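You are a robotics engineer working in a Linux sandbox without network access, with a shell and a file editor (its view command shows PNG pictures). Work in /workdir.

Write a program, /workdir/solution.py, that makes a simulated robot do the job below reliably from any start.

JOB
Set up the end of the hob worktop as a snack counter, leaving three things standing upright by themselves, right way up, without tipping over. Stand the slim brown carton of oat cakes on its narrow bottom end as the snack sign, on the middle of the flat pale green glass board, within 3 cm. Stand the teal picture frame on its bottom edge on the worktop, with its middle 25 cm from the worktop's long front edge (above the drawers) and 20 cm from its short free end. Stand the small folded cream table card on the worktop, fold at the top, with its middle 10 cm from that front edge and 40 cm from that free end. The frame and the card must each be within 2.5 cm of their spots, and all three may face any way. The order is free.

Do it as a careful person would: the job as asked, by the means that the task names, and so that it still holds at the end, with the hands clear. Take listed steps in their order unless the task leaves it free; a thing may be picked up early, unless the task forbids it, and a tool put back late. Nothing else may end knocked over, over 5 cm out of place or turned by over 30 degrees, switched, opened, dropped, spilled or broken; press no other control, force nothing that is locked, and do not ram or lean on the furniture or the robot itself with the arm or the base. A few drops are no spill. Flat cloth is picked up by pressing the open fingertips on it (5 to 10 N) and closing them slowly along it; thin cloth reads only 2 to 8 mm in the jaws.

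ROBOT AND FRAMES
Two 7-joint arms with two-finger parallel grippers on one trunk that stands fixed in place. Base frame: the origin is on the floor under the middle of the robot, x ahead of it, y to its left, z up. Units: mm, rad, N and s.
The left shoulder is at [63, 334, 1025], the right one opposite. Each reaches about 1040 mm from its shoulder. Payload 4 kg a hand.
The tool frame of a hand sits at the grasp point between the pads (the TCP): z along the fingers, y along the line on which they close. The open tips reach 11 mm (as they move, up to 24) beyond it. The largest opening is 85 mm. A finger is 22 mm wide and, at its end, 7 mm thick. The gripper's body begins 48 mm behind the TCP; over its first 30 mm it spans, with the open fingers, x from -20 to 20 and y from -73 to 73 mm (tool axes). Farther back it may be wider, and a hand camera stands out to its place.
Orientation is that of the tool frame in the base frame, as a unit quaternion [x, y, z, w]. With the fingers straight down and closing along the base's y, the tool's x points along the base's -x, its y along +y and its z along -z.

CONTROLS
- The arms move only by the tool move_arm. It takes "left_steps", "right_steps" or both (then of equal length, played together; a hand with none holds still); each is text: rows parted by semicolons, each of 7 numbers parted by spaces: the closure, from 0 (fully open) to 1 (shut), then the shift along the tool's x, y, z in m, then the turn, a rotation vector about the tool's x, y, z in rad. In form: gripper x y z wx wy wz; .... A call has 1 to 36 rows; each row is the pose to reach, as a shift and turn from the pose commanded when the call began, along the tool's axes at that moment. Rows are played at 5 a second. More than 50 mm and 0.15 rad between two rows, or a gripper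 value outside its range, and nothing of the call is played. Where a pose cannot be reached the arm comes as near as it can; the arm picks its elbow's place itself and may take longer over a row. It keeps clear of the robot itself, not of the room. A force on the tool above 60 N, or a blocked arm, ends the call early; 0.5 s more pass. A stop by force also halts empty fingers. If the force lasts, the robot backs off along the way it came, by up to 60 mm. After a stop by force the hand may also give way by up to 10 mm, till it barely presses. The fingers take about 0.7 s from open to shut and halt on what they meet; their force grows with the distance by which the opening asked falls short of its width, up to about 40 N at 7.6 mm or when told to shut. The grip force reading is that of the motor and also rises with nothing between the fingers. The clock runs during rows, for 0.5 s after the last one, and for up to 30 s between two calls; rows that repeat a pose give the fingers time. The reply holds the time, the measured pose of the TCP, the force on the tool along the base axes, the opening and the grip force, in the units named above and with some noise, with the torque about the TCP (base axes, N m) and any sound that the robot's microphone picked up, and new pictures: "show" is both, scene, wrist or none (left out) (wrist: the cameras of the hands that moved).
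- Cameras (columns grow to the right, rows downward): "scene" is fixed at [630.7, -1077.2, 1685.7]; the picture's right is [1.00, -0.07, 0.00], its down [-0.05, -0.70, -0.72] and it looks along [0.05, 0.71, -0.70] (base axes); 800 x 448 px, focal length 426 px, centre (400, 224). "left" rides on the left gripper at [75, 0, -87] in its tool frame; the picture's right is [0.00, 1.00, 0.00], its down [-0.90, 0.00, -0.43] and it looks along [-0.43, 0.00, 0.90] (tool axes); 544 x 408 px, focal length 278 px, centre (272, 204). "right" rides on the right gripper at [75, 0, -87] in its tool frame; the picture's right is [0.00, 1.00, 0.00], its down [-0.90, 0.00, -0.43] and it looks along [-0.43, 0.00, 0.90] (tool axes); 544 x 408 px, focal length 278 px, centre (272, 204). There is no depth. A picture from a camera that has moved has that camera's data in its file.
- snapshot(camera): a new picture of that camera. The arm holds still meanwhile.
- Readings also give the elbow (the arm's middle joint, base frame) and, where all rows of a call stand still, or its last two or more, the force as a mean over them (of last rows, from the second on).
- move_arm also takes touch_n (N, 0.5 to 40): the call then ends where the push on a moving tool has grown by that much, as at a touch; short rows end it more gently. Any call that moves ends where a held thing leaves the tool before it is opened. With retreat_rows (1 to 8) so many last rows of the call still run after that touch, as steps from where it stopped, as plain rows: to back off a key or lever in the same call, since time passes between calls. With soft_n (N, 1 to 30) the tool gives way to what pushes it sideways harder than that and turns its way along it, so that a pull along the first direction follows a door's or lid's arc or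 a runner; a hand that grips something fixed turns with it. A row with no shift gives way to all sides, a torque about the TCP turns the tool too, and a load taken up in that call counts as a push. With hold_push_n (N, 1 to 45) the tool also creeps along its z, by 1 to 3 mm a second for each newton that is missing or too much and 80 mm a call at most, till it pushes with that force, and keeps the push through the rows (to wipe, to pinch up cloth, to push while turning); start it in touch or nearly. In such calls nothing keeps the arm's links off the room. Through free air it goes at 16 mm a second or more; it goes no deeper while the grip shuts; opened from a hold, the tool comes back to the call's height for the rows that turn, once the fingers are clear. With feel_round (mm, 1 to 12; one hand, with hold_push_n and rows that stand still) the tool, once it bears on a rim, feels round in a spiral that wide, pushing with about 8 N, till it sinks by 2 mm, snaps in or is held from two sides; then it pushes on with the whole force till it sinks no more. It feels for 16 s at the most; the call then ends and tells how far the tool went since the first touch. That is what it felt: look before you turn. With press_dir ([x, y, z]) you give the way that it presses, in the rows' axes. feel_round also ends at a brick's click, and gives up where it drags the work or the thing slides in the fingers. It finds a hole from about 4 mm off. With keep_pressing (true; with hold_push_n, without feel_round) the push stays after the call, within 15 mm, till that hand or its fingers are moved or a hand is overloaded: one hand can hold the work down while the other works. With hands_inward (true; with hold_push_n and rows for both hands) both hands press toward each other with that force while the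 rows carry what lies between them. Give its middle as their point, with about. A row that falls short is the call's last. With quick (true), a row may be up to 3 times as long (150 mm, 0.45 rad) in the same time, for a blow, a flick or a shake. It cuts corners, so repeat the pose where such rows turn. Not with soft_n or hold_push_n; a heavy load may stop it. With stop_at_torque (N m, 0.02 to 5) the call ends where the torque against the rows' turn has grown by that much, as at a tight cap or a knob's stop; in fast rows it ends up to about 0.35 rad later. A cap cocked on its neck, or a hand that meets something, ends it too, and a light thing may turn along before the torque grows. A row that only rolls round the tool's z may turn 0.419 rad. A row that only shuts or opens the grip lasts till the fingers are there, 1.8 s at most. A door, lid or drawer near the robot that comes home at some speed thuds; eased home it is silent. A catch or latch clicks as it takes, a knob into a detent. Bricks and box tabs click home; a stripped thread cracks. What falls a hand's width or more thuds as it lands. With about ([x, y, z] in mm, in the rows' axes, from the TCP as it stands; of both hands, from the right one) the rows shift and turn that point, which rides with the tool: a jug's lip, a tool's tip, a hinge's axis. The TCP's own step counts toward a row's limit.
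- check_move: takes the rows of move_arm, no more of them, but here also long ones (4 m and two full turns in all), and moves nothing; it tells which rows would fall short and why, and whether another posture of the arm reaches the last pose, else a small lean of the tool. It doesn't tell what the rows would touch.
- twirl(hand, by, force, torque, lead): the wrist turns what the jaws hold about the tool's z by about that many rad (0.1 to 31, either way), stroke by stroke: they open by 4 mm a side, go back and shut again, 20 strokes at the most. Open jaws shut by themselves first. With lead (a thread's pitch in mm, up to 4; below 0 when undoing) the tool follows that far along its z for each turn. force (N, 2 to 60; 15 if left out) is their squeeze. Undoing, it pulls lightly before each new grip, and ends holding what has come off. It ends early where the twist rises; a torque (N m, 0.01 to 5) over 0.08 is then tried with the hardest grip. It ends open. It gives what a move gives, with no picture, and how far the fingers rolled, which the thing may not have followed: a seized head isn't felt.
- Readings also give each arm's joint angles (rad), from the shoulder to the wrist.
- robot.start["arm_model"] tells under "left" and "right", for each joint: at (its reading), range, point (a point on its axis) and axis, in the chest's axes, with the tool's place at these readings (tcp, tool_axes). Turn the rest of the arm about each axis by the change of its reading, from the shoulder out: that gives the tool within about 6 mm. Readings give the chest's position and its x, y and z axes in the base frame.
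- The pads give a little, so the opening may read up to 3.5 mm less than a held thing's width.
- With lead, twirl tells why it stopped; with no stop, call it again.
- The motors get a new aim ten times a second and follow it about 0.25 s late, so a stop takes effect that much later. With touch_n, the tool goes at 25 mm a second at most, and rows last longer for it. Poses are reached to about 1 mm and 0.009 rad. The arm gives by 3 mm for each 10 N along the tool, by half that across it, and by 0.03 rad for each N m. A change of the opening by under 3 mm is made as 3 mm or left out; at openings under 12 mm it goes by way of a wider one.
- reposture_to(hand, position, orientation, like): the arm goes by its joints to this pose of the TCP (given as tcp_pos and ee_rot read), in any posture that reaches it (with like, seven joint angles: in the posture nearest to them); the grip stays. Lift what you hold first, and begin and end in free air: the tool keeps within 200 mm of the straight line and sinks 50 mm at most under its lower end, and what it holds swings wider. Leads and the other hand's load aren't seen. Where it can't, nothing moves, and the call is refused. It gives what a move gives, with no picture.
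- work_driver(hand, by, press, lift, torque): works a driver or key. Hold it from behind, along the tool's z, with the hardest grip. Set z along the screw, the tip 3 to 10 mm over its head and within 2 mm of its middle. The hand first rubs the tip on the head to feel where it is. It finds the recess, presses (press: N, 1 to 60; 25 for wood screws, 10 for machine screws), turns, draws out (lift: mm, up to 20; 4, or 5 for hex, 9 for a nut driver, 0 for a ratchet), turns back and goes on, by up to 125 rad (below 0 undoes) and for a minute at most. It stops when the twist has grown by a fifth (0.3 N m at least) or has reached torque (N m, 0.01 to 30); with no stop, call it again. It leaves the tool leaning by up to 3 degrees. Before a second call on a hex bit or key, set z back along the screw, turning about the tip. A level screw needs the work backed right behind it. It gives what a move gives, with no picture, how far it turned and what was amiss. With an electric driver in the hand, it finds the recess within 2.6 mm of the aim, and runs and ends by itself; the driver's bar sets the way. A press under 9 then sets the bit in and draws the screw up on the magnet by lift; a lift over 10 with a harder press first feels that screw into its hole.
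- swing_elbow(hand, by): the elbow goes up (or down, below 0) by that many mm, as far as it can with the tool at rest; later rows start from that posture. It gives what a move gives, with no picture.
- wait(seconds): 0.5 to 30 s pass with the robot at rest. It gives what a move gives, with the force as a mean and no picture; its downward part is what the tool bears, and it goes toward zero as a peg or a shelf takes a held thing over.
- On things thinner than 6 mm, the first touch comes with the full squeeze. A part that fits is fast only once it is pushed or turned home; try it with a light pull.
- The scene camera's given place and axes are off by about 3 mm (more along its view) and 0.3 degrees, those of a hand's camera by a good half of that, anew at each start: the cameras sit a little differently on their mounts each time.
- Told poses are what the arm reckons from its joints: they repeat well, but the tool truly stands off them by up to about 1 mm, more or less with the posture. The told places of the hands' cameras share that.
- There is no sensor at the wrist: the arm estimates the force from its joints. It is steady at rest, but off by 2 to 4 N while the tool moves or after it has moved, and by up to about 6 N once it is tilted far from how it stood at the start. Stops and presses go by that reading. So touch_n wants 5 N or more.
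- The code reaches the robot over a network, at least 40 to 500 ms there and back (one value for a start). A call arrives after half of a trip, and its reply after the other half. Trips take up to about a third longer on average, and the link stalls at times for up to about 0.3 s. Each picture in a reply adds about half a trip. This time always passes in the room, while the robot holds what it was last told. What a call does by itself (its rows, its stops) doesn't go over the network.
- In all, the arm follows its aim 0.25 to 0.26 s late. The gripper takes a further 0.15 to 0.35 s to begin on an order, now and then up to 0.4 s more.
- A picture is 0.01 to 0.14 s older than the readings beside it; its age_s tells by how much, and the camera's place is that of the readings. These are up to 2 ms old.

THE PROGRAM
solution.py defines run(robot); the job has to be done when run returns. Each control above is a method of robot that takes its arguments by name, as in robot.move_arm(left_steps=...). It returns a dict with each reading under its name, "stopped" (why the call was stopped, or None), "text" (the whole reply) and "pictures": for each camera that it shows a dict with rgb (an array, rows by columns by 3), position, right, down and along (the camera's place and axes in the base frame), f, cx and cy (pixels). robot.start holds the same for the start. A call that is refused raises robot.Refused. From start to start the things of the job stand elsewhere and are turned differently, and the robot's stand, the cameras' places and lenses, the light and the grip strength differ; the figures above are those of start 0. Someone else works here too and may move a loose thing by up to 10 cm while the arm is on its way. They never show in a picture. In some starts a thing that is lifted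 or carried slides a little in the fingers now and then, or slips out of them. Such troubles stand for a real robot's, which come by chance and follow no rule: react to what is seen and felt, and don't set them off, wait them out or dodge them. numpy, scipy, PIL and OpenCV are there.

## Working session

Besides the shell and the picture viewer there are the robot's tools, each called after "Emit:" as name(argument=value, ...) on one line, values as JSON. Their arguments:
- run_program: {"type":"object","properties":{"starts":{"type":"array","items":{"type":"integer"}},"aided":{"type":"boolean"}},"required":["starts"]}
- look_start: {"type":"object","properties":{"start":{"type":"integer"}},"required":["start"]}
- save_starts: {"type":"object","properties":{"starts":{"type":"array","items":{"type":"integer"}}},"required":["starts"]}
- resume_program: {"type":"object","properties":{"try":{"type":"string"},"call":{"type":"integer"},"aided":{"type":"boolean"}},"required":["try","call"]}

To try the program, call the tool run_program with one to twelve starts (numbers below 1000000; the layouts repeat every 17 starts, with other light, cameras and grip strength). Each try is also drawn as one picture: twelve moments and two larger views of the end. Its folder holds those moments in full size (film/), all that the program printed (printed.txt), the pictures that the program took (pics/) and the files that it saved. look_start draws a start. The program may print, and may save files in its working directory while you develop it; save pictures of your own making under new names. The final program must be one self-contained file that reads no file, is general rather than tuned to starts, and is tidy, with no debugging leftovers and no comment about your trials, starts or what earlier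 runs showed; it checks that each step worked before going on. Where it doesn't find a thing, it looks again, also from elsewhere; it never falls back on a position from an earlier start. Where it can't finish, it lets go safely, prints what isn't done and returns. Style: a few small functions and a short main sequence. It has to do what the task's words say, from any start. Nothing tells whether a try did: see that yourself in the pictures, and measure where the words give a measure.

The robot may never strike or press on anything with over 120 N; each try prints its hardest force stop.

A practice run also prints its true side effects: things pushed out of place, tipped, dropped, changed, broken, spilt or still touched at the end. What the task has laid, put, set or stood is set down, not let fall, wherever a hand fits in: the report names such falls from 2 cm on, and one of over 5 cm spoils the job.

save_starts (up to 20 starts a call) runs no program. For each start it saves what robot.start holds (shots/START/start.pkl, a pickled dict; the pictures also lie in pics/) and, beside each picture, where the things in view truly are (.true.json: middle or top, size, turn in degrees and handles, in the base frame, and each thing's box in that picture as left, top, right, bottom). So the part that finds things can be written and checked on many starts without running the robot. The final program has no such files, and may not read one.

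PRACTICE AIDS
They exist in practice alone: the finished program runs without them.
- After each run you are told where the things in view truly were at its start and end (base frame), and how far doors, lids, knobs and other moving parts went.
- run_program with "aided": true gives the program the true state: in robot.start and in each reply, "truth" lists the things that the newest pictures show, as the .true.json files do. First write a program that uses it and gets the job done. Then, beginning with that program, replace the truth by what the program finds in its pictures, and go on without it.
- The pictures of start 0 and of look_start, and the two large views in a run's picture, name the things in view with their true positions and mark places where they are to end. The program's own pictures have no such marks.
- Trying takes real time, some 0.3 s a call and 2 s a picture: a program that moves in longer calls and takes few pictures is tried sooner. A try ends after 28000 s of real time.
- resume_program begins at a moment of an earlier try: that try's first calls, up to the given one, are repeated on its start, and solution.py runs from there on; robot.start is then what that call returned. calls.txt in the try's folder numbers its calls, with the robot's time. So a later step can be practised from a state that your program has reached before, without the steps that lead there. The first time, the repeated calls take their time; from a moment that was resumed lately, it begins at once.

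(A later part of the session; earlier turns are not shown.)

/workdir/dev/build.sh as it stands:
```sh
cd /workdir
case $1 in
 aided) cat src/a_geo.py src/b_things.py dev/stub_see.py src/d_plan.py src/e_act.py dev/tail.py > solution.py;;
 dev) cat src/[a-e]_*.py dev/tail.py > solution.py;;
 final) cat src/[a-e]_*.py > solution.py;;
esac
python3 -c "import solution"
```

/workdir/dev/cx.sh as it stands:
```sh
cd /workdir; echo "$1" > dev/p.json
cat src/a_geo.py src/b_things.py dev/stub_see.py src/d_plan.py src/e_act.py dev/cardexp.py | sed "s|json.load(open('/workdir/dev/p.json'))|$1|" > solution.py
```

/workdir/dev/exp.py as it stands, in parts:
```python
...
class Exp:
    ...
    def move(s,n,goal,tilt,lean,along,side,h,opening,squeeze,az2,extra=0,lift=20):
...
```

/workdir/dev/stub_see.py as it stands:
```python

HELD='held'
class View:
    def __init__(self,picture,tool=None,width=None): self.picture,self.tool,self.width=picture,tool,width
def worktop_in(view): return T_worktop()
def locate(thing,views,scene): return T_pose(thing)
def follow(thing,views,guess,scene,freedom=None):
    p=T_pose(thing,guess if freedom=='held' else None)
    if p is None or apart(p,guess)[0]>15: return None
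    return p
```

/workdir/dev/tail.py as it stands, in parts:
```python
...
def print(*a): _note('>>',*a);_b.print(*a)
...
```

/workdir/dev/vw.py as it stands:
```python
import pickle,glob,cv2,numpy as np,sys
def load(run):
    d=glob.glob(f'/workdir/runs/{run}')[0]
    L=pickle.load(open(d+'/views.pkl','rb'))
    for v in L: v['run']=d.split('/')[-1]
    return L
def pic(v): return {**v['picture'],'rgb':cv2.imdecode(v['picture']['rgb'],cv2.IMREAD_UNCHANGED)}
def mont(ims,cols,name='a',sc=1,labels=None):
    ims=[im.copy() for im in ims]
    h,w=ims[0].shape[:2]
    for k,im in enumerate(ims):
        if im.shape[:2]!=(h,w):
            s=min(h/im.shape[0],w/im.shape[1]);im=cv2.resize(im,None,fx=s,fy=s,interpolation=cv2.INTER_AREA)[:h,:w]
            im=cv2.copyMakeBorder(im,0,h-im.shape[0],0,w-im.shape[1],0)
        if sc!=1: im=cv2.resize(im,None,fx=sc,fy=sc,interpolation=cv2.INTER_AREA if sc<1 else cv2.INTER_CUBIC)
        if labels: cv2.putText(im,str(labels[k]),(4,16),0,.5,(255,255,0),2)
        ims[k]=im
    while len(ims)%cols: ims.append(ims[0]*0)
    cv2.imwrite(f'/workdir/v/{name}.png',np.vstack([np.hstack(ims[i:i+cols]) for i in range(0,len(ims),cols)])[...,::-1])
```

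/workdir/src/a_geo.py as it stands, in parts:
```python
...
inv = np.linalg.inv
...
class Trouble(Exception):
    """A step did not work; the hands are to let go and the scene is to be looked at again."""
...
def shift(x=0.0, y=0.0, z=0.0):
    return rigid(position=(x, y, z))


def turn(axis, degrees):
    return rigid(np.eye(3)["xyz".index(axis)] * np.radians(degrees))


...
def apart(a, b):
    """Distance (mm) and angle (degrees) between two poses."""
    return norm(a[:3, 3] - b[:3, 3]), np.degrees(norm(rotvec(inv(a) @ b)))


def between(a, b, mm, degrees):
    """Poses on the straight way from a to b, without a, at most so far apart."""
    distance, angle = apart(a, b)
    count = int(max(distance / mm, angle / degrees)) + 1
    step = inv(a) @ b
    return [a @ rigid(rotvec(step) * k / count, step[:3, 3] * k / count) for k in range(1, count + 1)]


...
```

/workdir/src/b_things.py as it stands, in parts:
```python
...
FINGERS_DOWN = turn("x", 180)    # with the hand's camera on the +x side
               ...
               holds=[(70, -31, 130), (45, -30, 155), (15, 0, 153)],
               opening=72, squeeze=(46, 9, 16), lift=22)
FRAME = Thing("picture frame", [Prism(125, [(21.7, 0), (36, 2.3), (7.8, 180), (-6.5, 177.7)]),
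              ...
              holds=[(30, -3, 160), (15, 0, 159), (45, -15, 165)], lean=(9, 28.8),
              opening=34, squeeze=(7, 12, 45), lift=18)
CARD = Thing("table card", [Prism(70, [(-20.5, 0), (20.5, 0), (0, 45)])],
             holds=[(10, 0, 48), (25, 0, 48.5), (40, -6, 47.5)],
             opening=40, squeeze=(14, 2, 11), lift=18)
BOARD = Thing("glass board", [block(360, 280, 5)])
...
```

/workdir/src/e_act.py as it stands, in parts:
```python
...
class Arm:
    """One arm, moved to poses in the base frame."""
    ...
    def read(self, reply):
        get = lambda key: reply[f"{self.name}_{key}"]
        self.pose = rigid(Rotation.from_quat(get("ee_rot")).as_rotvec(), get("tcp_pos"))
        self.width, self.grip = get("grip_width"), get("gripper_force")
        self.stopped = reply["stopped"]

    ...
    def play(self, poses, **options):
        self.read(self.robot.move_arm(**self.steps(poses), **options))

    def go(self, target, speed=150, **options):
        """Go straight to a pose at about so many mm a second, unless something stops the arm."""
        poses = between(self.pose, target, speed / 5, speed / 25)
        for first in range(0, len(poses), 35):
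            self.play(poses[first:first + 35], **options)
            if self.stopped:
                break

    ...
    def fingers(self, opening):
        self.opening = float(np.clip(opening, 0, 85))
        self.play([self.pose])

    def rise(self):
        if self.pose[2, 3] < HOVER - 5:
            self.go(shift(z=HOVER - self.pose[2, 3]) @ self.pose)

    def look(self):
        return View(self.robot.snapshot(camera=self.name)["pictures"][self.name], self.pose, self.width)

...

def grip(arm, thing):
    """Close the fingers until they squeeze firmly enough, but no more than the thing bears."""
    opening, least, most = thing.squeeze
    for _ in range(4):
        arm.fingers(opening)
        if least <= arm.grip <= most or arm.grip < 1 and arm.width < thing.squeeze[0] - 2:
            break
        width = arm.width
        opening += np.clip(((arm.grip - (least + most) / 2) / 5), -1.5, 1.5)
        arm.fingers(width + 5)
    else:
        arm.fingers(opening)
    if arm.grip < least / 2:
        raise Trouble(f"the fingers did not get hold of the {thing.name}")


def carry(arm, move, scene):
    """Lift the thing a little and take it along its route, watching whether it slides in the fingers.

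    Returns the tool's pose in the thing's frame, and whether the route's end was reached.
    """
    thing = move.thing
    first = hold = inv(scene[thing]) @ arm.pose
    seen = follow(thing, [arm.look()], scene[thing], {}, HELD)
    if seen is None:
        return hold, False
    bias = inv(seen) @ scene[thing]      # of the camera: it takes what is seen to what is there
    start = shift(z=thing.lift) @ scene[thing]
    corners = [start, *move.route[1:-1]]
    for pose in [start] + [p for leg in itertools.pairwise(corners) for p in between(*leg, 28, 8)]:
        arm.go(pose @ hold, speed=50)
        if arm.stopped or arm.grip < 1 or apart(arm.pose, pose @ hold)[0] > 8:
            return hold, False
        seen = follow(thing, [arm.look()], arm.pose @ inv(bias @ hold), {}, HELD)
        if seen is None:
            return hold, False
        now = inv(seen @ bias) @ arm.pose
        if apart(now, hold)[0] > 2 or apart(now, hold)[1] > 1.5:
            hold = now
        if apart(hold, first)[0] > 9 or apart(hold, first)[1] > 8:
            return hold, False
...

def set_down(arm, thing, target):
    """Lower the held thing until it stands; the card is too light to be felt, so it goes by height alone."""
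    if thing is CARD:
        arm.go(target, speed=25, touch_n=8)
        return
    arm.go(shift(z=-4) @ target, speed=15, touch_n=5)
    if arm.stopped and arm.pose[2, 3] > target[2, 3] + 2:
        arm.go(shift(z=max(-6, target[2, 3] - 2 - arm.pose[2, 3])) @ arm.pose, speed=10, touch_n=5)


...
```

```bash
cd /workdir
python3 - <<'EOF'
import re
p='/workdir/src/b_things.py';s=open(p).read()
s=s.replace("""holds=[(10, 0, 48), (25, 0, 48.5), (40, -6, 47.5)],
             opening=40, squeeze=(14, 2, 11), lift=18)""","""holds=[(10, 4, 33.5), (25, 0, 34.5), (40, -6, 33.5)],
             opening=52, squeeze=(24.5, 2.5, 8), lift=17)""")
s=s.replace("squeeze=(46, 9, 16), lift=22","squeeze=(46, 8.5, 16), lift=19").replace("squeeze=(7, 12, 45), lift=18","squeeze=(7, 12, 60), lift=17")
open(p,'w').write(s)
p='/workdir/src/e_act.py';s=open(p).read()
a=s.index('def grip(');b=s.index('def set_down')
s=s[:a]+'''def grip(arm, thing):
    """Close the fingers until they squeeze firmly enough, but no more than the thing bears."""
    opening, least, most = thing.squeeze
    for tries_left in (3, 2, 1, 0):
        arm.fingers(opening)
        if least <= arm.grip <= most or not tries_left:
            break
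        opening += np.clip((arm.grip - (least + most) / 2) / 3, -1.2, 1.5)
        arm.fingers(arm.width + 5)
    if arm.grip < least / 2:
        raise Trouble(f"the fingers did not get hold of the {thing.name}")


def carry(arm, move, scene):
    """Lift the thing a little and take it along its route, watching whether it slides in the fingers.

    Returns the tool's pose in the thing's frame, and whether the route's end was reached.
    """
    thing = move.thing
    first = hold = inv(scene[thing]) @ arm.pose
    seen = follow(thing, [arm.look()], scene[thing], {}, HELD)
    if seen is None:
        return hold, False
    bias = inv(seen) @ scene[thing]      # of the camera: it takes what is seen to what is there
    start = shift(z=thing.lift) @ scene[thing]
    corners = [start, *move.route[1:-1]]
    for pose in [start] + [p for leg in itertools.pairwise(corners) for p in between(*leg, 28, 8)]:
        for _ in range(4):
            arm.go(pose @ hold, speed=50)
            seen = follow(thing, [arm.look()], arm.pose @ inv(bias @ hold), {}, HELD)
            if seen is None or arm.grip < 1:
                return hold, False
            now = inv(seen @ bias) @ arm.pose
            if apart(now, hold)[0] > 2 or apart(now, hold)[1] > 1.5:
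                hold = now
            if apart(hold, first)[0] > 9 or apart(hold, first)[1] > 8:
                return hold, False
            if not arm.stopped:
                break
        else:
            return hold, False
    return hold, True


'''+s[b:]
s=s.replace('''        self.opening = float(np.clip(opening, 0, 85))
        self.play([self.pose])
''','''        """Set the opening; a springy thing may halt the fingers on their way, so the order is repeated."""
        self.opening = float(np.clip(opening, 0, 85))
        for _ in range(4):
            self.play([self.pose])
            if not self.stopped:
                break
''')
s=s.replace('''        arm.go(target, speed=25, touch_n=8)
        return''','''        for _ in range(3):
            arm.go(target, speed=25)
            if not arm.stopped:
                return
        return''')
open(p,'w').write(s)
EOF
sh dev/build.sh aided
```

```text
(no output)
```

Emit:
run_program(starts=[28,29,30,31,32,33,291,23], aided=true)

```text
start 28: the program ran to its end; ended at 240 s after 194 calls; force stops 0; side effects: tent card broken; picture: runs/014_start28/film.png
truly, at the start (base frame, mm): oat cakes box middle [746.0, -268.0, 995.0], turned -135.0 degrees; glass worktop saver middle [937.0, -392.0, 912.0], turned -135.0 degrees; photo frame middle [674.0, -122.0, 1000.0], turned -135.0 degrees; hob worktop end top [601.0, 85.0, 910.0], turned -45.0 degrees; table card middle [494.0, -28.0, 933.0], turned -135.0 degrees
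truly, at the end (base frame, mm): oat cakes box middle [937.0, -392.0, 1000.0], turned -155.0 degrees; glass worktop saver middle [937.0, -392.0, 912.0], turned -135.0 degrees; photo frame middle [537.0, 113.0, 1000.0], turned -135.0 degrees; hob worktop end top [601.0, 85.0, 910.0], turned -45.0 degrees; table card middle [573.0, -134.0, 933.0], turned -136.0 degrees
truly, parts that move: milk frother start button slides from 0 (shut) to 4 (open) mm: -0 at the start, -0 to -0 on the way, -0 at the end; kettle switch turns from 0 (shut) to 14 (open) degrees: 0 at the start, 0 to 0 on the way, 0 at the end; end unit top drawer slides from 0 (shut) to 492 (open) mm: 0 at the start, 0 to 0 on the way, 0 at the end
the table card slid in the fingers
the table card slid in the fingers
not done: []

start 29: the program ran to its end; ended at 224 s after 168 calls; force stops 0; side effects: none; picture: runs/014_start29/film.png
truly, at the start (base frame, mm): oat cakes box middle [735.0, -157.0, 995.0], turned -135.0 degrees; glass worktop saver middle [937.0, -392.0, 912.0], turned -135.0 degrees; photo frame middle [653.0, -101.0, 1000.0], turned -135.0 degrees; hob worktop end top [601.0, 85.0, 910.0], turned -45.0 degrees; table card middle [461.0, 201.0, 933.0], turned -135.0 degrees
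truly, at the end (base frame, mm): oat cakes box middle [938.0, -392.0, 1000.0], turned -155.0 degrees; glass worktop saver middle [937.0, -392.0, 912.0], turned -135.0 degrees; photo frame middle [537.0, 114.0, 1000.0], turned -135.0 degrees; hob worktop end top [601.0, 85.0, 910.0], turned -45.0 degrees; table card middle [573.0, -133.0, 933.0], turned -135.0 degrees
truly, parts that move: milk frother start button slides from 0 (shut) to 4 (open) mm: -0 at the start, -0 to -0 on the way, -0 at the end; kettle switch turns from 0 (shut) to 14 (open) degrees: 0 at the start, 0 to 0 on the way, 0 at the end
not done: []

start 30: the program ran to its end; ended at 213 s after 181 calls; force stops 0; side effects: tent card broken; picture: runs/014_start30/film.png
truly, at the start (base frame, mm): oat cakes box middle [707.0, -216.0, 995.0], turned -135.0 degrees; glass worktop saver middle [906.0, -429.0, 912.0], turned 41.0 degrees; photo frame middle [665.0, -153.0, 1000.0], turned -135.0 degrees; hob worktop end top [601.0, 85.0, 910.0], turned -45.0 degrees; table card middle [544.0, -16.0, 933.0], turned -135.0 degrees
truly, at the end (base frame, mm): oat cakes box middle [907.0, -430.0, 1000.0], turned -155.0 degrees; glass worktop saver middle [906.0, -429.0, 912.0], turned 41.0 degrees; photo frame middle [538.0, 114.0, 1000.0], turned -135.0 degrees; hob worktop end top [601.0, 85.0, 910.0], turned -45.0 degrees; table card middle [574.0, -134.0, 933.0], turned -134.0 degrees
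truly, parts that move: milk frother start button slides from 0 (shut) to 4 (open) mm: -0 at the start, -0 to -0 on the way, -0 at the end; kettle switch turns from 0 (shut) to 14 (open) degrees: 0 at the start, 0 to 0 on the way, 0 at the end
the table card slid in the fingers
not done: []

start 31: the program ran to its end; ended at 209 s after 138 calls; force stops 0; side effects: none; picture: runs/014_start31/film.png
truly, at the start (base frame, mm): oat cakes box middle [744.0, -269.0, 995.0], turned -135.0 degrees; glass worktop saver middle [972.0, -357.0, 912.0], turned -135.0 degrees; photo frame middle [709.0, -81.0, 1000.0], turned -135.0 degrees; hob worktop end top [636.0, 120.0, 910.0], turned -45.0 degrees; table card middle [497.0, -2.0, 933.0], turned -135.0 degrees
truly, at the end (base frame, mm): oat cakes box middle [973.0, -357.0, 1000.0], turned -155.0 degrees; glass worktop saver middle [972.0, -357.0, 912.0], turned -135.0 degrees; photo frame middle [572.0, 149.0, 1000.0], turned -135.0 degrees; hob worktop end top [636.0, 120.0, 910.0], turned -45.0 degrees; table card middle [605.0, -99.0, 933.0], turned -136.0 degrees
truly, parts that move: milk frother start button slides from 0 (shut) to 4 (open) mm: -0 at the start, -0 to -0 on the way, -0 at the end; kettle switch turns from 0 (shut) to 14 (open) degrees: 0 at the start, 0 to 0 on the way, 0 at the end; end unit top drawer slides from 0 (shut) to 492 (open) mm: 0 at the start, 0 to 0 on the way, 0 at the end
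the table card slid in the fingers
not done: []

start 32: the program ran to its end; ended at 214 s after 146 calls; force stops 0; side effects: none; picture: runs/014_start32/film.png
truly, at the start (base frame, mm): oat cakes box middle [811.0, -227.0, 995.0], turned -135.0 degrees; glass worktop saver middle [945.0, -467.0, 912.0], turned -131.0 degrees; photo frame middle [692.0, -147.0, 1000.0], turned -135.0 degrees; hob worktop end top [601.0, 85.0, 910.0], turned -45.0 degrees; table card middle [559.0, -24.0, 933.0], turned -135.0 degrees; cocoa jug middle [657.0, 374.0, 945.0], turned -135.0 degrees
truly, at the end (base frame, mm): oat cakes box middle [946.0, -467.0, 1000.0], turned -155.0 degrees; glass worktop saver middle [945.0, -467.0, 912.0], turned -131.0 degrees; photo frame middle [538.0, 114.0, 1000.0], turned -135.0 degrees; hob worktop end top [601.0, 85.0, 910.0], turned -45.0 degrees; table card middle [573.0, -135.0, 933.0], turned -135.0 degrees
truly, parts that move: milk frother start button slides from 0 (shut) to 4 (open) mm: -0 at the start, -0 to -0 on the way, -0 at the end; kettle switch turns from 0 (shut) to 14 (open) degrees: 0 at the start, 0 to 0 on the way, 0 at the end; end unit top drawer slides from 0 (shut) to 492 (open) mm: 0 at the start, 0 to 0 on the way, 0 at the end
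not done: []

start 33: the program ran to its end; ended at 232 s after 173 calls; force stops 0; side effects: none; picture: runs/014_start33/film.png
truly, at the start (base frame, mm): oat cakes box middle [761.0, -35.0, 995.0], turned -135.0 degrees; glass worktop saver middle [928.0, -366.0, 912.0], turned -47.0 degrees; photo frame middle [616.0, 1.0, 1000.0], turned -135.0 degrees; hob worktop end top [636.0, 120.0, 910.0], turned -45.0 degrees; table card middle [507.0, 22.0, 933.0], turned -135.0 degrees
truly, at the end (base frame, mm): oat cakes box middle [924.0, -370.0, 1000.0], turned -156.0 degrees; glass worktop saver middle [928.0, -366.0, 912.0], turned -47.0 degrees; photo frame middle [571.0, 148.0, 1000.0], turned -135.0 degrees; hob worktop end top [636.0, 120.0, 910.0], turned -45.0 degrees; table card middle [608.0, -100.0, 933.0], turned -135.0 degrees
truly, parts that move: kettle switch turns from 0 (shut) to 14 (open) degrees: 0 at the start, 0 to 0 on the way, 0 at the end; milk frother start button slides from 0 (shut) to 4 (open) mm: -0 at the start, -0 to -0 on the way, -0 at the end; end unit top drawer slides from 0 (shut) to 492 (open) mm: 0 at the start, 0 to 0 on the way, 0 at the end
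the oat cake carton slid in the fingers
not done: []

start 291: the program ran to its end; ended at 172 s after 145 calls; force stops 0; side effects: none; picture: runs/014_start291/film.png
truly, at the start (base frame, mm): oat cakes box middle [739.0, -149.0, 995.0], turned -135.0 degrees; glass worktop saver middle [937.0, -392.0, 912.0], turned -135.0 degrees; photo frame middle [570.0, -15.0, 1000.0], turned -135.0 degrees; hob worktop end top [601.0, 85.0, 910.0], turned -45.0 degrees; table card middle [364.0, 22.0, 933.0], turned -135.0 degrees
truly, at the end (base frame, mm): oat cakes box middle [938.0, -392.0, 1000.0], turned -155.0 degrees; glass worktop saver middle [937.0, -392.0, 912.0], turned -135.0 degrees; photo frame middle [537.0, 113.0, 1000.0], turned -135.0 degrees; hob worktop end top [601.0, 85.0, 910.0], turned -45.0 degrees; table card middle [573.0, -134.0, 933.0], turned -135.0 degrees
truly, parts that move: kettle switch turns from 0 (shut) to 14 (open) degrees: 0 at the start, 0 to 0 on the way, 0 at the end; milk frother start button slides from 0 (shut) to 4 (open) mm: -0 at the start, -0 to -0 on the way, -0 at the end; end unit top drawer slides from 0 (shut) to 492 (open) mm: 0 at the start, 0 to 0 on the way, 0 at the end
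not done: []

start 23: the program ran to its end; ended at 162 s after 162 calls; force stops 0; side effects: none; picture: runs/014_start23/film.png
truly, at the start (base frame, mm): oat cakes box middle [693.0, -208.0, 995.0], turned -135.0 degrees; glass worktop saver middle [937.0, -392.0, 912.0], turned -135.0 degrees; photo frame middle [623.0, -71.0, 1000.0], turned -135.0 degrees; hob worktop end top [601.0, 85.0, 910.0], turned -45.0 degrees; table card middle [361.0, 153.0, 933.0], turned -135.0 degrees; cocoa jug middle [657.0, 374.0, 945.0], turned -135.0 degrees
truly, at the end (base frame, mm): oat cakes box middle [937.0, -392.0, 1000.0], turned -155.0 degrees; glass worktop saver middle [937.0, -392.0, 912.0], turned -135.0 degrees; photo frame middle [537.0, 114.0, 1000.0], turned -135.0 degrees; hob worktop end top [601.0, 85.0, 910.0], turned -45.0 degrees; table card middle [573.0, -133.0, 933.0], turned -154.0 degrees
truly, parts that move: milk frother start button slides from 0 (shut) to 4 (open) mm: -0 at the start, -0 to -0 on the way, -0 at the end; kettle switch turns from 0 (shut) to 14 (open) degrees: 0 at the start, 0 to 0 on the way, 0 at the end; end unit top drawer slides from 0 (shut) to 492 (open) mm: 0 at the start, 0 to 0 on the way, 0 at the end
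not done: []
```

```bash
cd /workdir; for s in 28 30 31; do echo "== $s"; grep -A40 -m1 "approach table" runs/014_start$s/log.txt | grep -v survey | cut -c1-110; done; for s in 29 32 33 291 23; do echo "== $s"; grep "table card" runs/014_start$s/log.txt | cut -c1-110; done; grep -B4 -A8 ">> the oat" runs/014_start33/log.txt | cut -c1-120
```

```text
== 28
117 t=139 approach table card ('right', 2, 0) room 15 legs 1 e 0.0
118 t=141 grip table card 24.5 26.5 2.9
  STOP 120 ['carry', 'table card'] stopped in row 2 (right hand): the held thing left the tool; the commanded 
121 t=143 carry table card False [0.9 0. ] 0.0 (0, 0.0)
>> the table card slid in the fingers
143 t=174 approach table card ('right', 2, 0) room 15 legs 1 e 0.0
144 t=176 grip table card 24.5 26.5 3.2
  STOP 146 ['carry', 'table card'] stopped in row 2 (right hand): the held thing left the tool; the commanded 
147 t=178 carry table card False [0.4 0.2] 0.0 (0, 0.0)
>> the table card slid in the fingers
169 t=210 approach table card ('right', 2, 0) room 15 legs 1 e 0.0
172 t=215 grip table card 23.6 25.3 3.6
185 t=225 carry table card True [0.5 0.3] 1.9 (0, 18.0)
186 t=227 set_down table card -0.3 (0, 0.0)
>> not done: []
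== 30
127 t=142 approach table card ('right', 0, 0) room 15 legs 1 e 0.0
128 t=144 grip table card 24.5 25.9 3.1
131 t=146 carry table card False [0.6 0.5] 0.1 (0, 0.0)
>> the table card slid in the fingers
153 t=178 approach table card ('right', 0, 0) room 15 legs 1 e 0.0
  STOP 156 ['grip', 'table card'] stopped in row 1 (right hand): the held thing left the tool; the commanded p
159 t=188 grip table card 22.3 23.7 2.9
172 t=197 carry table card True [0.6 0.3] 2.6 (0, 18.0)
173 t=199 set_down table card 0.3 (0, 1.0)
>> not done: []
== 31
114 t=174 approach table card ('right', 2, 0) room 15 legs 1 e 0.0
115 t=176 grip table card 24.5 26.1 4.4
  STOP 129 ['carry', 'table card'] stopped in row 3 (right hand): the held thing left the tool; the commanded 
130 t=193 carry table card False [0.5 0.1] 0.1 (0, 0.0)
>> the table card slid in the fingers
>> not done: []
== 29
119 t=165 approach table card ('right', 2, 0) room 15 legs 2 e 0.0
120 t=167 grip table card 24.5 26.0 4.7
159 t=207 carry table card True [0.9 0.4] 3.2 (0, 17.0)
160 t=209 set_down table card -0.2 (0, 0.0)
== 32
125 t=182 approach table card ('right', 2, 0) room 15 legs 1 e 0.0
126 t=185 grip table card 24.5 25.5 3.6
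137 t=196 carry table card True [0.9 0.2] 3.2 (0, 17.0)
138 t=199 set_down table card 0.2 (0, 0.0)
== 33
148 t=198 approach table card ('right', 2, 0) room 13 legs 1 e 0.0
149 t=200 grip table card 24.5 25.9 3.4
164 t=215 carry table card True [1.2 0.4] 3.0 (0, 17.0)
165 t=217 set_down table card 0.1 (0, 0.0)
== 291
112 t=135 approach table card ('right', 0, 0) room 15 legs 1 e 0.0
113 t=137 grip table card 24.5 26.1 3.5
136 t=156 carry table card True [0.5 0.4] 3.3 (0, 18.0)
137 t=158 set_down table card 0.1 (0, 0.0)
== 23
115 t=117 approach table card ('right', 0, -20) room 14 legs 2 e 0.0
122 t=128 grip table card 23.5 24.3 2.5
153 t=148 carry table card True [0.6 0.2] 3.2 (0, 18.0)
154 t=150 set_down table card -0.7 (0, 0.0)
23 t=35 approach oat cakes box ('right', 0, -20) room 15 legs 1 e 0.0
24 t=37 grip oat cakes box 46.0 48.8 10.2
31 t=44 carry oat cakes box False [0.4 0.4] 12.6 (2, 0.0)
33 t=47 set_down oat cakes box 20.6 (1, 0.0)
>> the oat cake carton slid in the fingers
41 t=58 survey  arton [782. -83.] e=0.0 frame [616.   1.] e=0.0  card [507.  22.] e=0.0 board [ 928. -366.] e=0.0
55 t=76 approach oat cakes box ('right', 0, -20) room 15 legs 1 e 0.0
56 t=78 grip oat cakes box 46.0 48.8 9.7
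83 t=106 carry oat cakes box True [8.8 0.7] 9.8 (5, 16.0)
85 t=110 set_down oat cakes box 2.4 (4, 5.0)
  CHANGED oat cakes box [-5. -3. -3.] yaw -156.0 tilt 0 in ['withdraw', 'oat cakes box'] call 86
93 t=120 survey  arton [ 924. -370.] e=0.0 frame [616.   1.] e=0.0  card [507.  22.] e=0.0 board [ 928. -366.] e=0.0
107 t=141 approach photo frame ('right', 0, 0) room 15 legs 2 e 0.0
```

```bash
cd /workdir/dev && python3 -c "
from vw import *
L=load('014_start28')
print(L[0]['truth']['table card']);print(L[-1]['truth']['table card'])
S=[v for v in L if v['call'] in (117,119,121,143,145,147,169,173,175)]
L=load('014_start30')
S+=[v for v in L if v['call'] in (127,129,131,153,160,162,164,170,172)]
mont([pic(v)['rgb'][120:330,190:354] for v in S],9,sc=1.0,labels=[(v['run'][-2:],v['call']) for v in S])
"; cat ../runs/014_start28/printed.txt; ls ../runs/014_start28/film | head -20
```

```text
{'name': 'table card', 'centre': [494.0, -28.0, 933.0], 'size': [70.0, 41.0, 45.0], 'yaw': -135.0, 'tilt': 0, 'foot_top_z': [910.0, 955.0], 'handles': [[494.0, -28.0, 948.0]]}
{'name': 'table card', 'centre': [573.0, -134.0, 933.0], 'size': [70.0, 41.0, 45.0], 'yaw': -136.0, 'tilt': 0, 'foot_top_z': [910.0, 955.0], 'handles': [[573.0, -134.0, 948.0]]}
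the table card slid in the fingers
the table card slid in the fingers
not done: []
00_0s.png
01_16s.png
02_39s.png
03_56s.png
04_71s.png
05_93s.png
06_109s.png
07_137s.png
08_157s.png
09_190s.png
10_225s.png
11_240s.png
```

View /workdir/v/a.png

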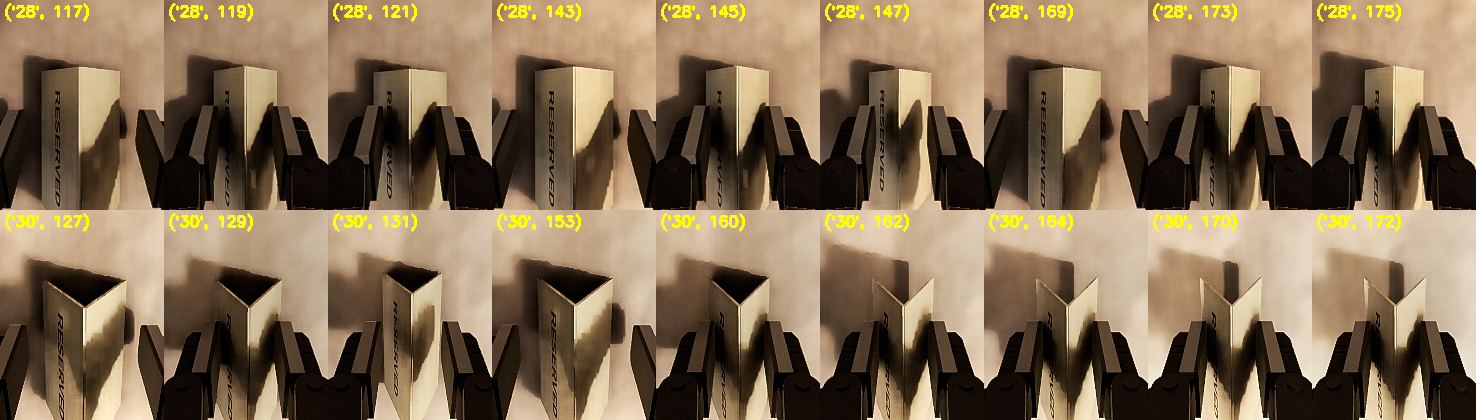

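```bash
cd /workdir && cat > dev/cardexp.py <<'EOF'

def run(robot):
    arm=Arm(robot,'right');arm.opening=52
    P=json.load(open('/workdir/dev/p.json'))
    def tr():
        s=robot.snapshot(camera='right');return {t['name']:t for t in s['truth']}['table card']
    for cfg in P:
        tilt,tip,asks,speed,n=cfg;out=[]
        for k in range(n):
            t=tr();pose=shift(*t['centre'][:2],910)@turn('z',t['yaw']+180)
            a=np.radians(tilt);h=tip+23.5*np.cos(a)+11*np.sin(a)
            tool=pose@shift(-20*np.sin(a)+(11*np.cos(a) if tilt>15 else 0),0,h)@turn('y',-tilt)@FINGERS_DOWN
            arm.go(tool,speed=50)
            st=''
            for ask in asks:
                if isinstance(ask,list):
                    for q in range(4):
                        rows='; '.join(f'{1-w/85:.4f} 0 0 0 0 0 0' for w in np.linspace(min(arm.width,ask[0]),ask[1],ask[2]))
                        arm.read(robot.move_arm(right_steps=rows));arm.opening=ask[1]
                        if not arm.stopped: break
                        st+='s'
                else: arm.fingers(ask)
            g0=(arm.width,arm.grip)
            up=shift(z=15)@arm.pose;dn=arm.pose.copy()
            for q in range(3):
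                arm.go(up,speed=speed)
                if not arm.stopped: break
                st+='S'
            arm.read(robot.wait(seconds=3));t=tr()
            out.append(f"{g0[0]}/{g0[1]}>{arm.grip}:{t['foot_top_z'][0]-910:.0f}{st}")
            if t['foot_top_z'][0]<915: arm.fingers(52)
            for q in range(3):
                arm.go(dn,speed=25)
                if not arm.stopped: break
            arm.fingers(52)
        print(cfg,' '.join(out))
    arm.rise()
EOF
sh dev/cx.sh '[[0,8.5,[24.5],50,6],[10,8.5,[24.5],50,6],[25,8.5,[24.5],50,6]]'
```

```text
(no output)
```

Emit:
resume_program(try="014_start28", call=116, aided=true)

```text
start 28: the program ran to its end; ended at 343 s after 145 calls; force stops 0; side effects: none; picture: runs/015_start28/film.png
truly, at the start (base frame, mm): oat cakes box middle [746.0, -268.0, 995.0], turned -135.0 degrees; glass worktop saver middle [937.0, -392.0, 912.0], turned -135.0 degrees; photo frame middle [674.0, -122.0, 1000.0], turned -135.0 degrees; hob worktop end top [601.0, 85.0, 910.0], turned -45.0 degrees; table card middle [494.0, -28.0, 933.0], turned -135.0 degrees
truly, at the end (base frame, mm): oat cakes box middle [937.0, -392.0, 1000.0], turned -155.0 degrees; glass worktop saver middle [937.0, -392.0, 912.0], turned -135.0 degrees; photo frame middle [537.0, 113.0, 1000.0], turned -135.0 degrees; hob worktop end top [601.0, 85.0, 910.0], turned -45.0 degrees; table card middle [499.0, -29.0, 933.0], turned -135.0 degrees; mobile phone middle [834.0, -14.0, 914.0], turned -115.0 degrees
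truly, parts that move: milk frother start button slides from 0 (shut) to 4 (open) mm: -0 at the start, -0 to -0 on the way, -0 at the end; kettle switch turns from 0 (shut) to 14 (open) degrees: 0 at the start, 0 to 0 on the way, 0 at the end; end unit top drawer slides from 0 (shut) to 492 (open) mm: 0 at the start, 0 to 0 on the way, 0 at the end
[0, 8.5, [24.5], 50, 6] 25.5/3.8>3.2:15 25.5/4.0>3.9:16 25.5/3.3>2.7:15 25.5/3.9>3.3:15 25.5/4.2>2.8:15 26.0/4.3>3.5:15
[10, 8.5, [24.5], 50, 6] 26.0/4.4>3.4:15 25.5/3.2>2.6:16 26.0/4.3>3.3:16 26.0/3.8>3.3:16 26.0/4.5>3.3:16 26.0/3.7>3.7:16
[25, 8.5, [24.5], 50, 6] 26.5/4.3>3.5:16 26.0/4.1>3.0:16 26.0/4.1>2.6:15 26.0/3.9>3.7:16 26.0/3.6>3.5:16 26.0/3.7>3.3:16
```

```bash
cd /workdir && cat > dev/e2.py <<'EOF'

def run(robot):
    arm=Arm(robot,'right');arm.opening=24.5
    def pr(tag):
        s=robot.snapshot(camera='right');t={t['name']:t for t in s['truth']}['table card']
        print(tag,'z',round(arm.pose[2,3]-910,1),'w',arm.width,'gf',arm.grip,'ft',np.subtract(t['foot_top_z'],910),t['centre'],(arm.stopped or '')[30:60])
    pr('0')
    arm.go(shift(z=17)@arm.pose,speed=50);pr('lift')
    arm.read(robot.wait(seconds=1));pr('wait')
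EOF
cat src/a_geo.py src/b_things.py dev/stub_see.py src/d_plan.py src/e_act.py dev/e2.py > solution.py
```

```text
(no output)
```

Emit:
resume_program(try="014_start28", call=118, aided=true)

```text
start 28: the program ran to its end; ended at 145 s after 5 calls; force stops 0; side effects: none; picture: runs/016_start28/film.png
truly, at the start (base frame, mm): oat cakes box middle [746.0, -268.0, 995.0], turned -135.0 degrees; glass worktop saver middle [937.0, -392.0, 912.0], turned -135.0 degrees; photo frame middle [674.0, -122.0, 1000.0], turned -135.0 degrees; hob worktop end top [601.0, 85.0, 910.0], turned -45.0 degrees; table card middle [494.0, -28.0, 933.0], turned -135.0 degrees
truly, at the end (base frame, mm): oat cakes box middle [937.0, -392.0, 1000.0], turned -155.0 degrees; glass worktop saver middle [937.0, -392.0, 912.0], turned -135.0 degrees; photo frame middle [537.0, 113.0, 1000.0], turned -135.0 degrees; hob worktop end top [601.0, 85.0, 910.0], turned -45.0 degrees; table card middle [494.0, -28.0, 933.0], turned -135.0 degrees; mobile phone middle [834.0, -14.0, 914.0], turned -115.0 degrees; end unit top drawer middle [563.0, 46.0, 603.0], slid to 0.0 (shut 0.0, open 492.0); cocoa jug middle [657.0, 374.0, 945.0], turned -135.0 degrees
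truly, parts that move: end unit top drawer slides from 0 (shut) to 492 (open) mm: 0 at the start, 0 to 0 on the way, 0 at the end
0 z 35.1 w 26.5 gf 2.5 ft [ 1. 46.] [494.0, -28.0, 933.0] 
lift z 44.4 w 24.8 gf 0.1 ft [ 0. 45.] [494.0, -28.0, 933.0]  the held thing left the tool;
wait z 44.5 w 25.3 gf 0.1 ft [ 0. 45.] [494.0, -28.0, 933.0]
```

```bash
cd /workdir && cat > solution.py <<'EOF'
def run(robot):
    r=robot.start;print(r.get('right_grip_width'),r.get('right_gripper_force'),r['text'][-400:])
EOF
sed -n '143,148p;169,187p' runs/014_start28/calls.txt | tr '\n' ';'
```

```text
143 174.7 s snapshot;144 176.4 s move_arm;145 176.6 s snapshot;146 178.4 s move_arm;147 178.7 s snapshot;148 180.3 s move_arm;169 210.3 s snapshot;170 212.0 s move_arm;171 213.3 s move_arm;172 214.7 s move_arm;173 214.9 s snapshot;174 216.2 s move_arm;175 216.4 s snapshot;176 217.9 s move_arm;177 218.1 s snapshot;178 219.6 s move_arm;179 219.9 s snapshot;180 221.3 s move_arm;181 221.6 s snapshot;182 223.0 s move_arm;183 223.3 s snapshot;184 224.7 s move_arm;185 225.0 s snapshot;186 226.6 s move_arm;187 228.0 s move_arm;
```

Emit:
resume_program(try="014_start28", call=168)

```text
start 28: the program ran to its end; ended at 210 s after 0 calls; force stops 0; side effects: tent card broken; picture: runs/017_start28/film.png
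truly, at the start (base frame, mm): oat cakes box middle [746.0, -268.0, 995.0], turned -135.0 degrees; glass worktop saver middle [937.0, -392.0, 912.0], turned -135.0 degrees; photo frame middle [674.0, -122.0, 1000.0], turned -135.0 degrees; hob worktop end top [601.0, 85.0, 910.0], turned -45.0 degrees; table card middle [494.0, -28.0, 933.0], turned -135.0 degrees
truly, at the end (base frame, mm): oat cakes box middle [937.0, -392.0, 1000.0], turned -155.0 degrees; glass worktop saver middle [937.0, -392.0, 912.0], turned -135.0 degrees; photo frame middle [537.0, 113.0, 1000.0], turned -135.0 degrees; hob worktop end top [601.0, 85.0, 910.0], turned -45.0 degrees; table card middle [495.0, -28.0, 933.0], turned -135.0 degrees; mobile phone middle [834.0, -14.0, 914.0], turned -115.0 degrees; end unit top drawer middle [563.0, 46.0, 603.0], slid to 0.0 (shut 0.0, open 492.0); cocoa jug middle [657.0, 374.0, 945.0], turned -135.0 degrees
truly, parts that move: end unit top drawer slides from 0 (shut) to 492 (open) mm: 0 at the start, 0 to 0 on the way, 0 at the end
52.4 0.1 72, 0.199, -0.084]
right_force: [0.5, 1.5, 2.8]
right_moment: [-0.39, 0.18, 0.08]
right_grip_width: 52.4
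right_gripper_force: 0.1
right_joint angles: [0.246, 0.403, -0.407, 1.85, 0.15, 0.494, 0.077]
right_elbow: [219.0, -295.9, 1412.9]
right joints allow a turn about the tool's z of: [4.189, -3.84]
chest position: [-0.1, -0.1, 1024.8]
chest axes: [[1.0, 0.0, 0.0], [0.0, 1.0, 0.0], [0.0, 0.0, 1.0]]
```

Emit:
resume_program(try="014_start28", call=144)

```text
start 28: the program ran to its end; ended at 177 s after 0 calls; force stops 0; side effects: tent card broken; tent card is still touched; picture: runs/018_start28/film.png
truly, at the start (base frame, mm): oat cakes box middle [746.0, -268.0, 995.0], turned -135.0 degrees; glass worktop saver middle [937.0, -392.0, 912.0], turned -135.0 degrees; photo frame middle [674.0, -122.0, 1000.0], turned -135.0 degrees; hob worktop end top [601.0, 85.0, 910.0], turned -45.0 degrees; table card middle [494.0, -28.0, 933.0], turned -135.0 degrees
truly, at the end (base frame, mm): oat cakes box middle [937.0, -392.0, 1000.0], turned -155.0 degrees; glass worktop saver middle [937.0, -392.0, 912.0], turned -135.0 degrees; photo frame middle [537.0, 113.0, 1000.0], turned -135.0 degrees; hob worktop end top [601.0, 85.0, 910.0], turned -45.0 degrees; table card middle [494.0, -28.0, 933.0], turned -135.0 degrees; mobile phone middle [834.0, -14.0, 914.0], turned -115.0 degrees; end unit top drawer middle [563.0, 46.0, 603.0], slid to 0.0 (shut 0.0, open 492.0); cocoa jug middle [657.0, 374.0, 945.0], turned -135.0 degrees
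truly, parts that move: end unit top drawer slides from 0 (shut) to 492 (open) mm: 0 at the start, 0 to 0 on the way, 0 at the end
26.5 2.5 0.5, 2.9]
right_mean force: [-0.85, -0.41, 2.89]
right_moment: [-0.09, 0.01, 0.21]
right_grip_width: 26.5
right_gripper_force: 2.5
right_joint angles: [0.251, 0.4, -0.396, 1.854, 0.14, 0.485, 0.093]
right_elbow: [218.1, -295.9, 1413.0]
right joints allow a turn about the tool's z of: [4.189, -3.84]
chest position: [-0.1, -0.1, 1024.8]
chest axes: [[1.0, 0.0, 0.0], [0.0, 1.0, 0.0], [0.0, 0.0, 1.0]]
```

```bash
cd /workdir
cat > dev/e2.py <<'EOF'

def run(robot):
    arm=Arm(robot,'right');arm.opening=52
    def pr(tag):
        s=robot.snapshot(camera='right');t={t['name']:t for t in s['truth']}['table card']
        print(tag,'z',round(arm.pose[2,3]-910,1),'w',arm.width,'gf',arm.grip,'ft',np.subtract(t['foot_top_z'],910),t['centre'],t['yaw'],t['tilt'],(arm.stopped or '')[:60]);return t
    t=pr('0');pose=shift(*t['centre'][:2],910)@turn('z',t['yaw']+180)
    arm.go(shift(z=100)@arm.pose)
    tool=pose@shift(y=20.0)@turn('x',24.5)@shift(-45,0,30)@turn('y',-55)@FINGERS_DOWN
    pre=tool@shift(z=-40)
    arm.fingers(13)
    arm.go(shift(z=80)@pre);arm.go(pre,speed=60);pr('pre')
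    arm.go(tool,speed=30,touch_n=6);pr('in')
    arm.fingers(0);pr('grip')
    arm.go(shift(z=15)@arm.pose,speed=50);pr('lift')
    arm.go(shift(30,-30,0)@arm.pose,speed=50);pr('carry')
    arm.go(shift(z=-15)@arm.pose,speed=25);pr('down')
    arm.fingers(13);pr('open')
    arm.go(arm.pose@shift(z=-40),speed=30);pr('out');arm.rise()
EOF
cat src/a_geo.py src/b_things.py dev/stub_see.py src/d_plan.py src/e_act.py dev/e2.py > solution.py
```

```text
(no output)
```

Emit:
resume_program(try="014_start28", call=116, aided=true)

```text
start 28: the program ran to its end; ended at 165 s after 21 calls; force stops 0; side effects: none; picture: runs/019_start28/film.png
truly, at the start (base frame, mm): oat cakes box middle [746.0, -268.0, 995.0], turned -135.0 degrees; glass worktop saver middle [937.0, -392.0, 912.0], turned -135.0 degrees; photo frame middle [674.0, -122.0, 1000.0], turned -135.0 degrees; hob worktop end top [601.0, 85.0, 910.0], turned -45.0 degrees; table card middle [494.0, -28.0, 933.0], turned -135.0 degrees
truly, at the end (base frame, mm): oat cakes box middle [937.0, -392.0, 1000.0], turned -155.0 degrees; glass worktop saver middle [937.0, -392.0, 912.0], turned -135.0 degrees; photo frame middle [537.0, 113.0, 1000.0], turned -135.0 degrees; hob worktop end top [601.0, 85.0, 910.0], turned -45.0 degrees; table card middle [525.0, -60.0, 933.0], turned -134.0 degrees
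truly, parts that move: end unit top drawer slides from 0 (shut) to 492 (open) mm: 0 at the start, 0 to 0 on the way, 0 at the end
0 z 34.8 w 52.0 gf 0.1 ft [ 0. 45.] [494.0, -28.0, 933.0] -135.0 0 
pre z 48.2 w 13.1 gf 0.0 ft [ 0. 45.] [494.0, -28.0, 933.0] -135.0 0 
in z 27.0 w 13.1 gf 0.0 ft [ 0. 45.] [494.0, -28.0, 933.0] -134.0 0 
grip z 27.3 w 1.2 gf 24.3 ft [ 0. 46.] [494.0, -29.0, 933.0] -135.0 0 
lift z 42.2 w 1.2 gf 24.4 ft [15. 61.] [494.0, -29.0, 948.0] -135.0 0 
carry z 42.2 w 1.2 gf 24.5 ft [15. 61.] [524.0, -60.0, 948.0] -135.0 0 
down z 27.2 w 1.2 gf 24.3 ft [ 0. 46.] [525.0, -59.0, 933.0] -135.0 0 
open z 27.2 w 12.9 gf 0.2 ft [ 0. 45.] [525.0, -60.0, 933.0] -134.0 0 
out z 48.0 w 12.9 gf 0.0 ft [ 0. 45.] [525.0, -60.0, 933.0] -134.0 0
```

```bash
cd /workdir/dev && python3 -c "
from vw import *
fs=sorted(glob.glob('/workdir/runs/019*/pics/*right.png'))[-8:]
ims=[cv2.imread(f)[...,::-1] for f in [fs[0],fs[1],fs[2],fs[3],fs[7]]]
ims.append(cv2.imread(sorted(glob.glob('/workdir/runs/019*/film/*.png'))[-3])[...,::-1])
mont(ims,3,sc=.9)
"; ls ../runs/019*/film
```

```text
00_138s.png
01_138s.png
02_145s.png
03_145s.png
04_145s.png
05_154s.png
06_154s.png
07_162s.png
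08_162s.png
09_162s.png
10_165s.png
11_165s.png
```

View /workdir/v/a.png

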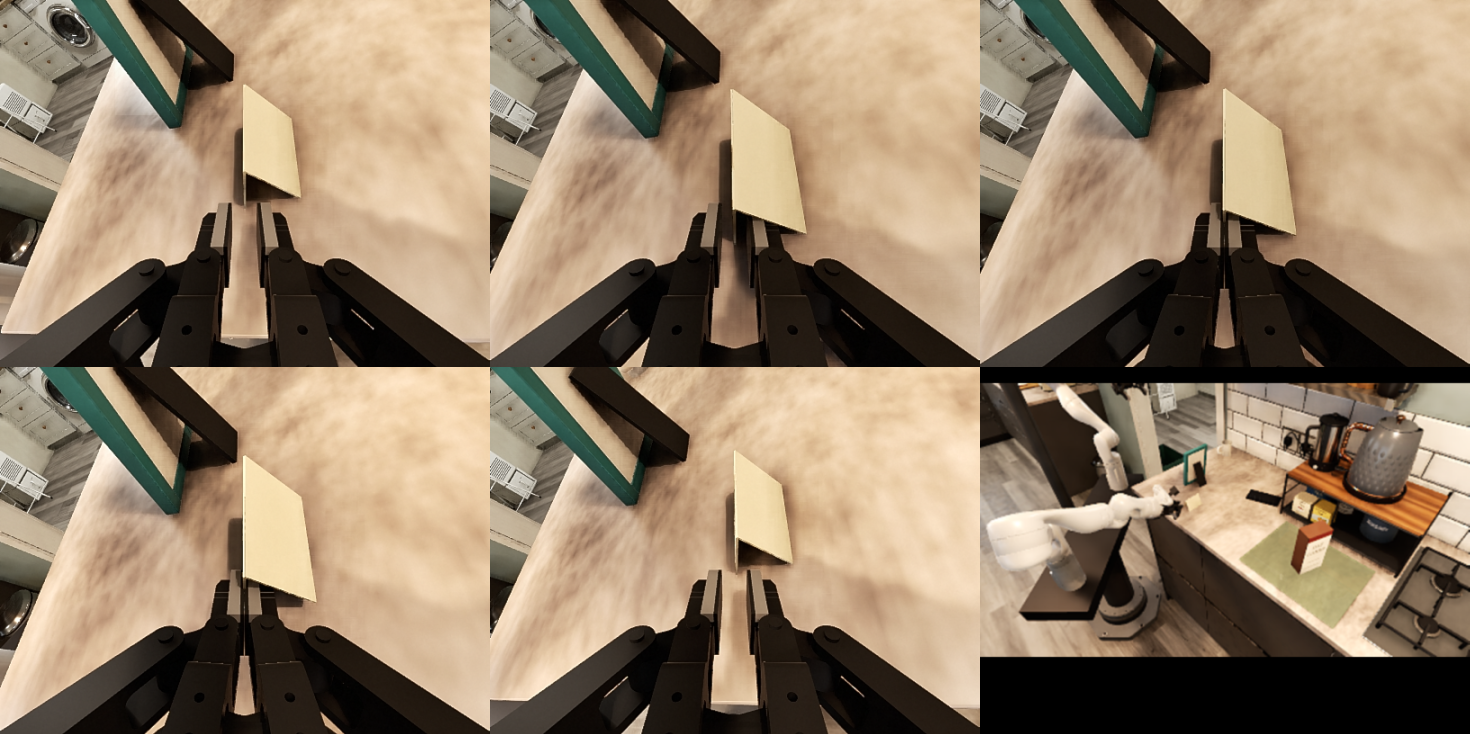

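```bash
cd /workdir
cat dev/kin.py; python3 - <<'EOF'
import pickle
s=pickle.load(open('/workdir/shots/0/start.pkl','rb'));print(s['arm_model']['right']);print(s.keys())
EOF
```

```text
from common import *
from mlib import *
from scipy.optimize import least_squares
def fk(m,q):
    R=Rot.identity();t=np.zeros(3);pts=[]
    for a,p,d in zip(np.array(m['axis']),np.array(m['point']),np.array(q)-m['at']):
        pts.append(R.apply(p)+t)
        Q=Rot.from_rotvec(a/np.linalg.norm(a)*d);t=t+R.apply(p-Q.apply(p));R=R*Q
    return R.apply(m['tcp'])+t+[0,0,1024.8],R*Rot.from_matrix(np.array(m['tool_axes']).T),np.array(pts)+[0,0,1024.8]
def ik(m,p,Q,like,w=.02):
    def f(q):
        a,A,_=fk(m,q);return np.r_[(a-p)/100,(A*Q.inv()).as_rotvec()*2,w*(q-like)]
    r=least_squares(f,like,bounds=np.array(m['range']).T);return r.x,np.linalg.norm(r.fun[:6])
if __name__=='__main__':
    M=start(2)['arm_model'];c=corner(truth(2));W=lambda u,v,h:c+u*U+v*V+h*Z;rad=np.radians
    for i in range(17): s=start(i);print(i,s['left_joint angles'],s['right_joint angles'])
    for like in ([-1.2,.5,-1.2,1.6,0,1.2,0],[-.6,.3,-.6,1.6,0,1.2,0],[0,.3,0,1.6,0,1.2,0]):
      print()
      for n,p,Q in [('home',W(500,-120,320),top_axes(rad(45),rad(52))),('box',W(530,180,150),top_axes(rad(45),rad(68))),('board',W(840,160,150),top_axes(rad(10),rad(68))),('frame',W(200,250,160),top_axes(rad(45),rad(35))),('card',W(140,60,45),top_axes(rad(45),rad(10))),('card',W(80,260,45),top_axes(rad(45),rad(20)))]:
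        q,e=ik(M['right'],p,Q,np.array(like));print(n,q.round(2),round(e,3),fk(M['right'],q)[2][3].round())
    for like in ([-1.2,.5,-1.2,1.6,0,1.2,0],[0,-.5,0,2,0,1.1,0],[-2,.6,-2,2,0,1.1,0],[-2,.6,2,2,0,1.1,0]):
        q,e=ik(M['left'],W(-130,220,340),top_axes(rad(-40),rad(55)),np.array(like));print('left',q.round(2),round(e,3),fk(M['left'],q)[2][[3,5]].round())
{'at': [2.18131, -0.50318, 1.30167, 1.54793, 0.48922, 1.7195, 2.30453], 'range': [[-3.05433, 3.05433], [-2.19911, 2.19911], [-3.05433, 3.05433], [0.03491, 2.53073], [-3.05433, 3.05433], [-2.04204, 2.04204], [-3.05433, 3.05433]], 'point': [[60.0, -330.0, -128.4], [64.4, -326.9, 0.0], [127.8, -406.4, 184.3], [181.5, -486.1, 371.6], [315.1, -329.6, 405.4], [385.1, -251.7, 421.1], [385.0, -251.6, 253.7]], 'axis': [[0.0, 0.0, 1.0], [-0.8193, -0.5733, 0.0], [-0.2765, 0.3951, -0.876], [-0.702, 0.5395, 0.4649], [-0.6625, -0.7343, -0.1482], [-0.7425, 0.6699, 0.0001], [0.0001, -0.0001, 1.0]], 'slides': [False, False, False, False, False, False, False], 'tcp': [385.0, -251.6, 111.6], 'tool_axes': [[-1.0, 0.0003, 0.0001], [0.0003, 1.0, 0.0001], [-0.0001, 0.0001, -1.0]]}
dict_keys(['stopped', 'text', 'time', 'left_tcp_pos', 'left_ee_rot', 'left_force', 'left_moment', 'left_grip_width', 'left_gripper_force', 'left_joint angles', 'left_elbow', 'right_tcp_pos', 'right_ee_rot', 'right_force', 'right_moment', 'right_grip_width', 'right_gripper_force', 'right_joint angles', 'right_elbow', 'chest position', 'chest axes', 'pictures', 'arm_model'])
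```

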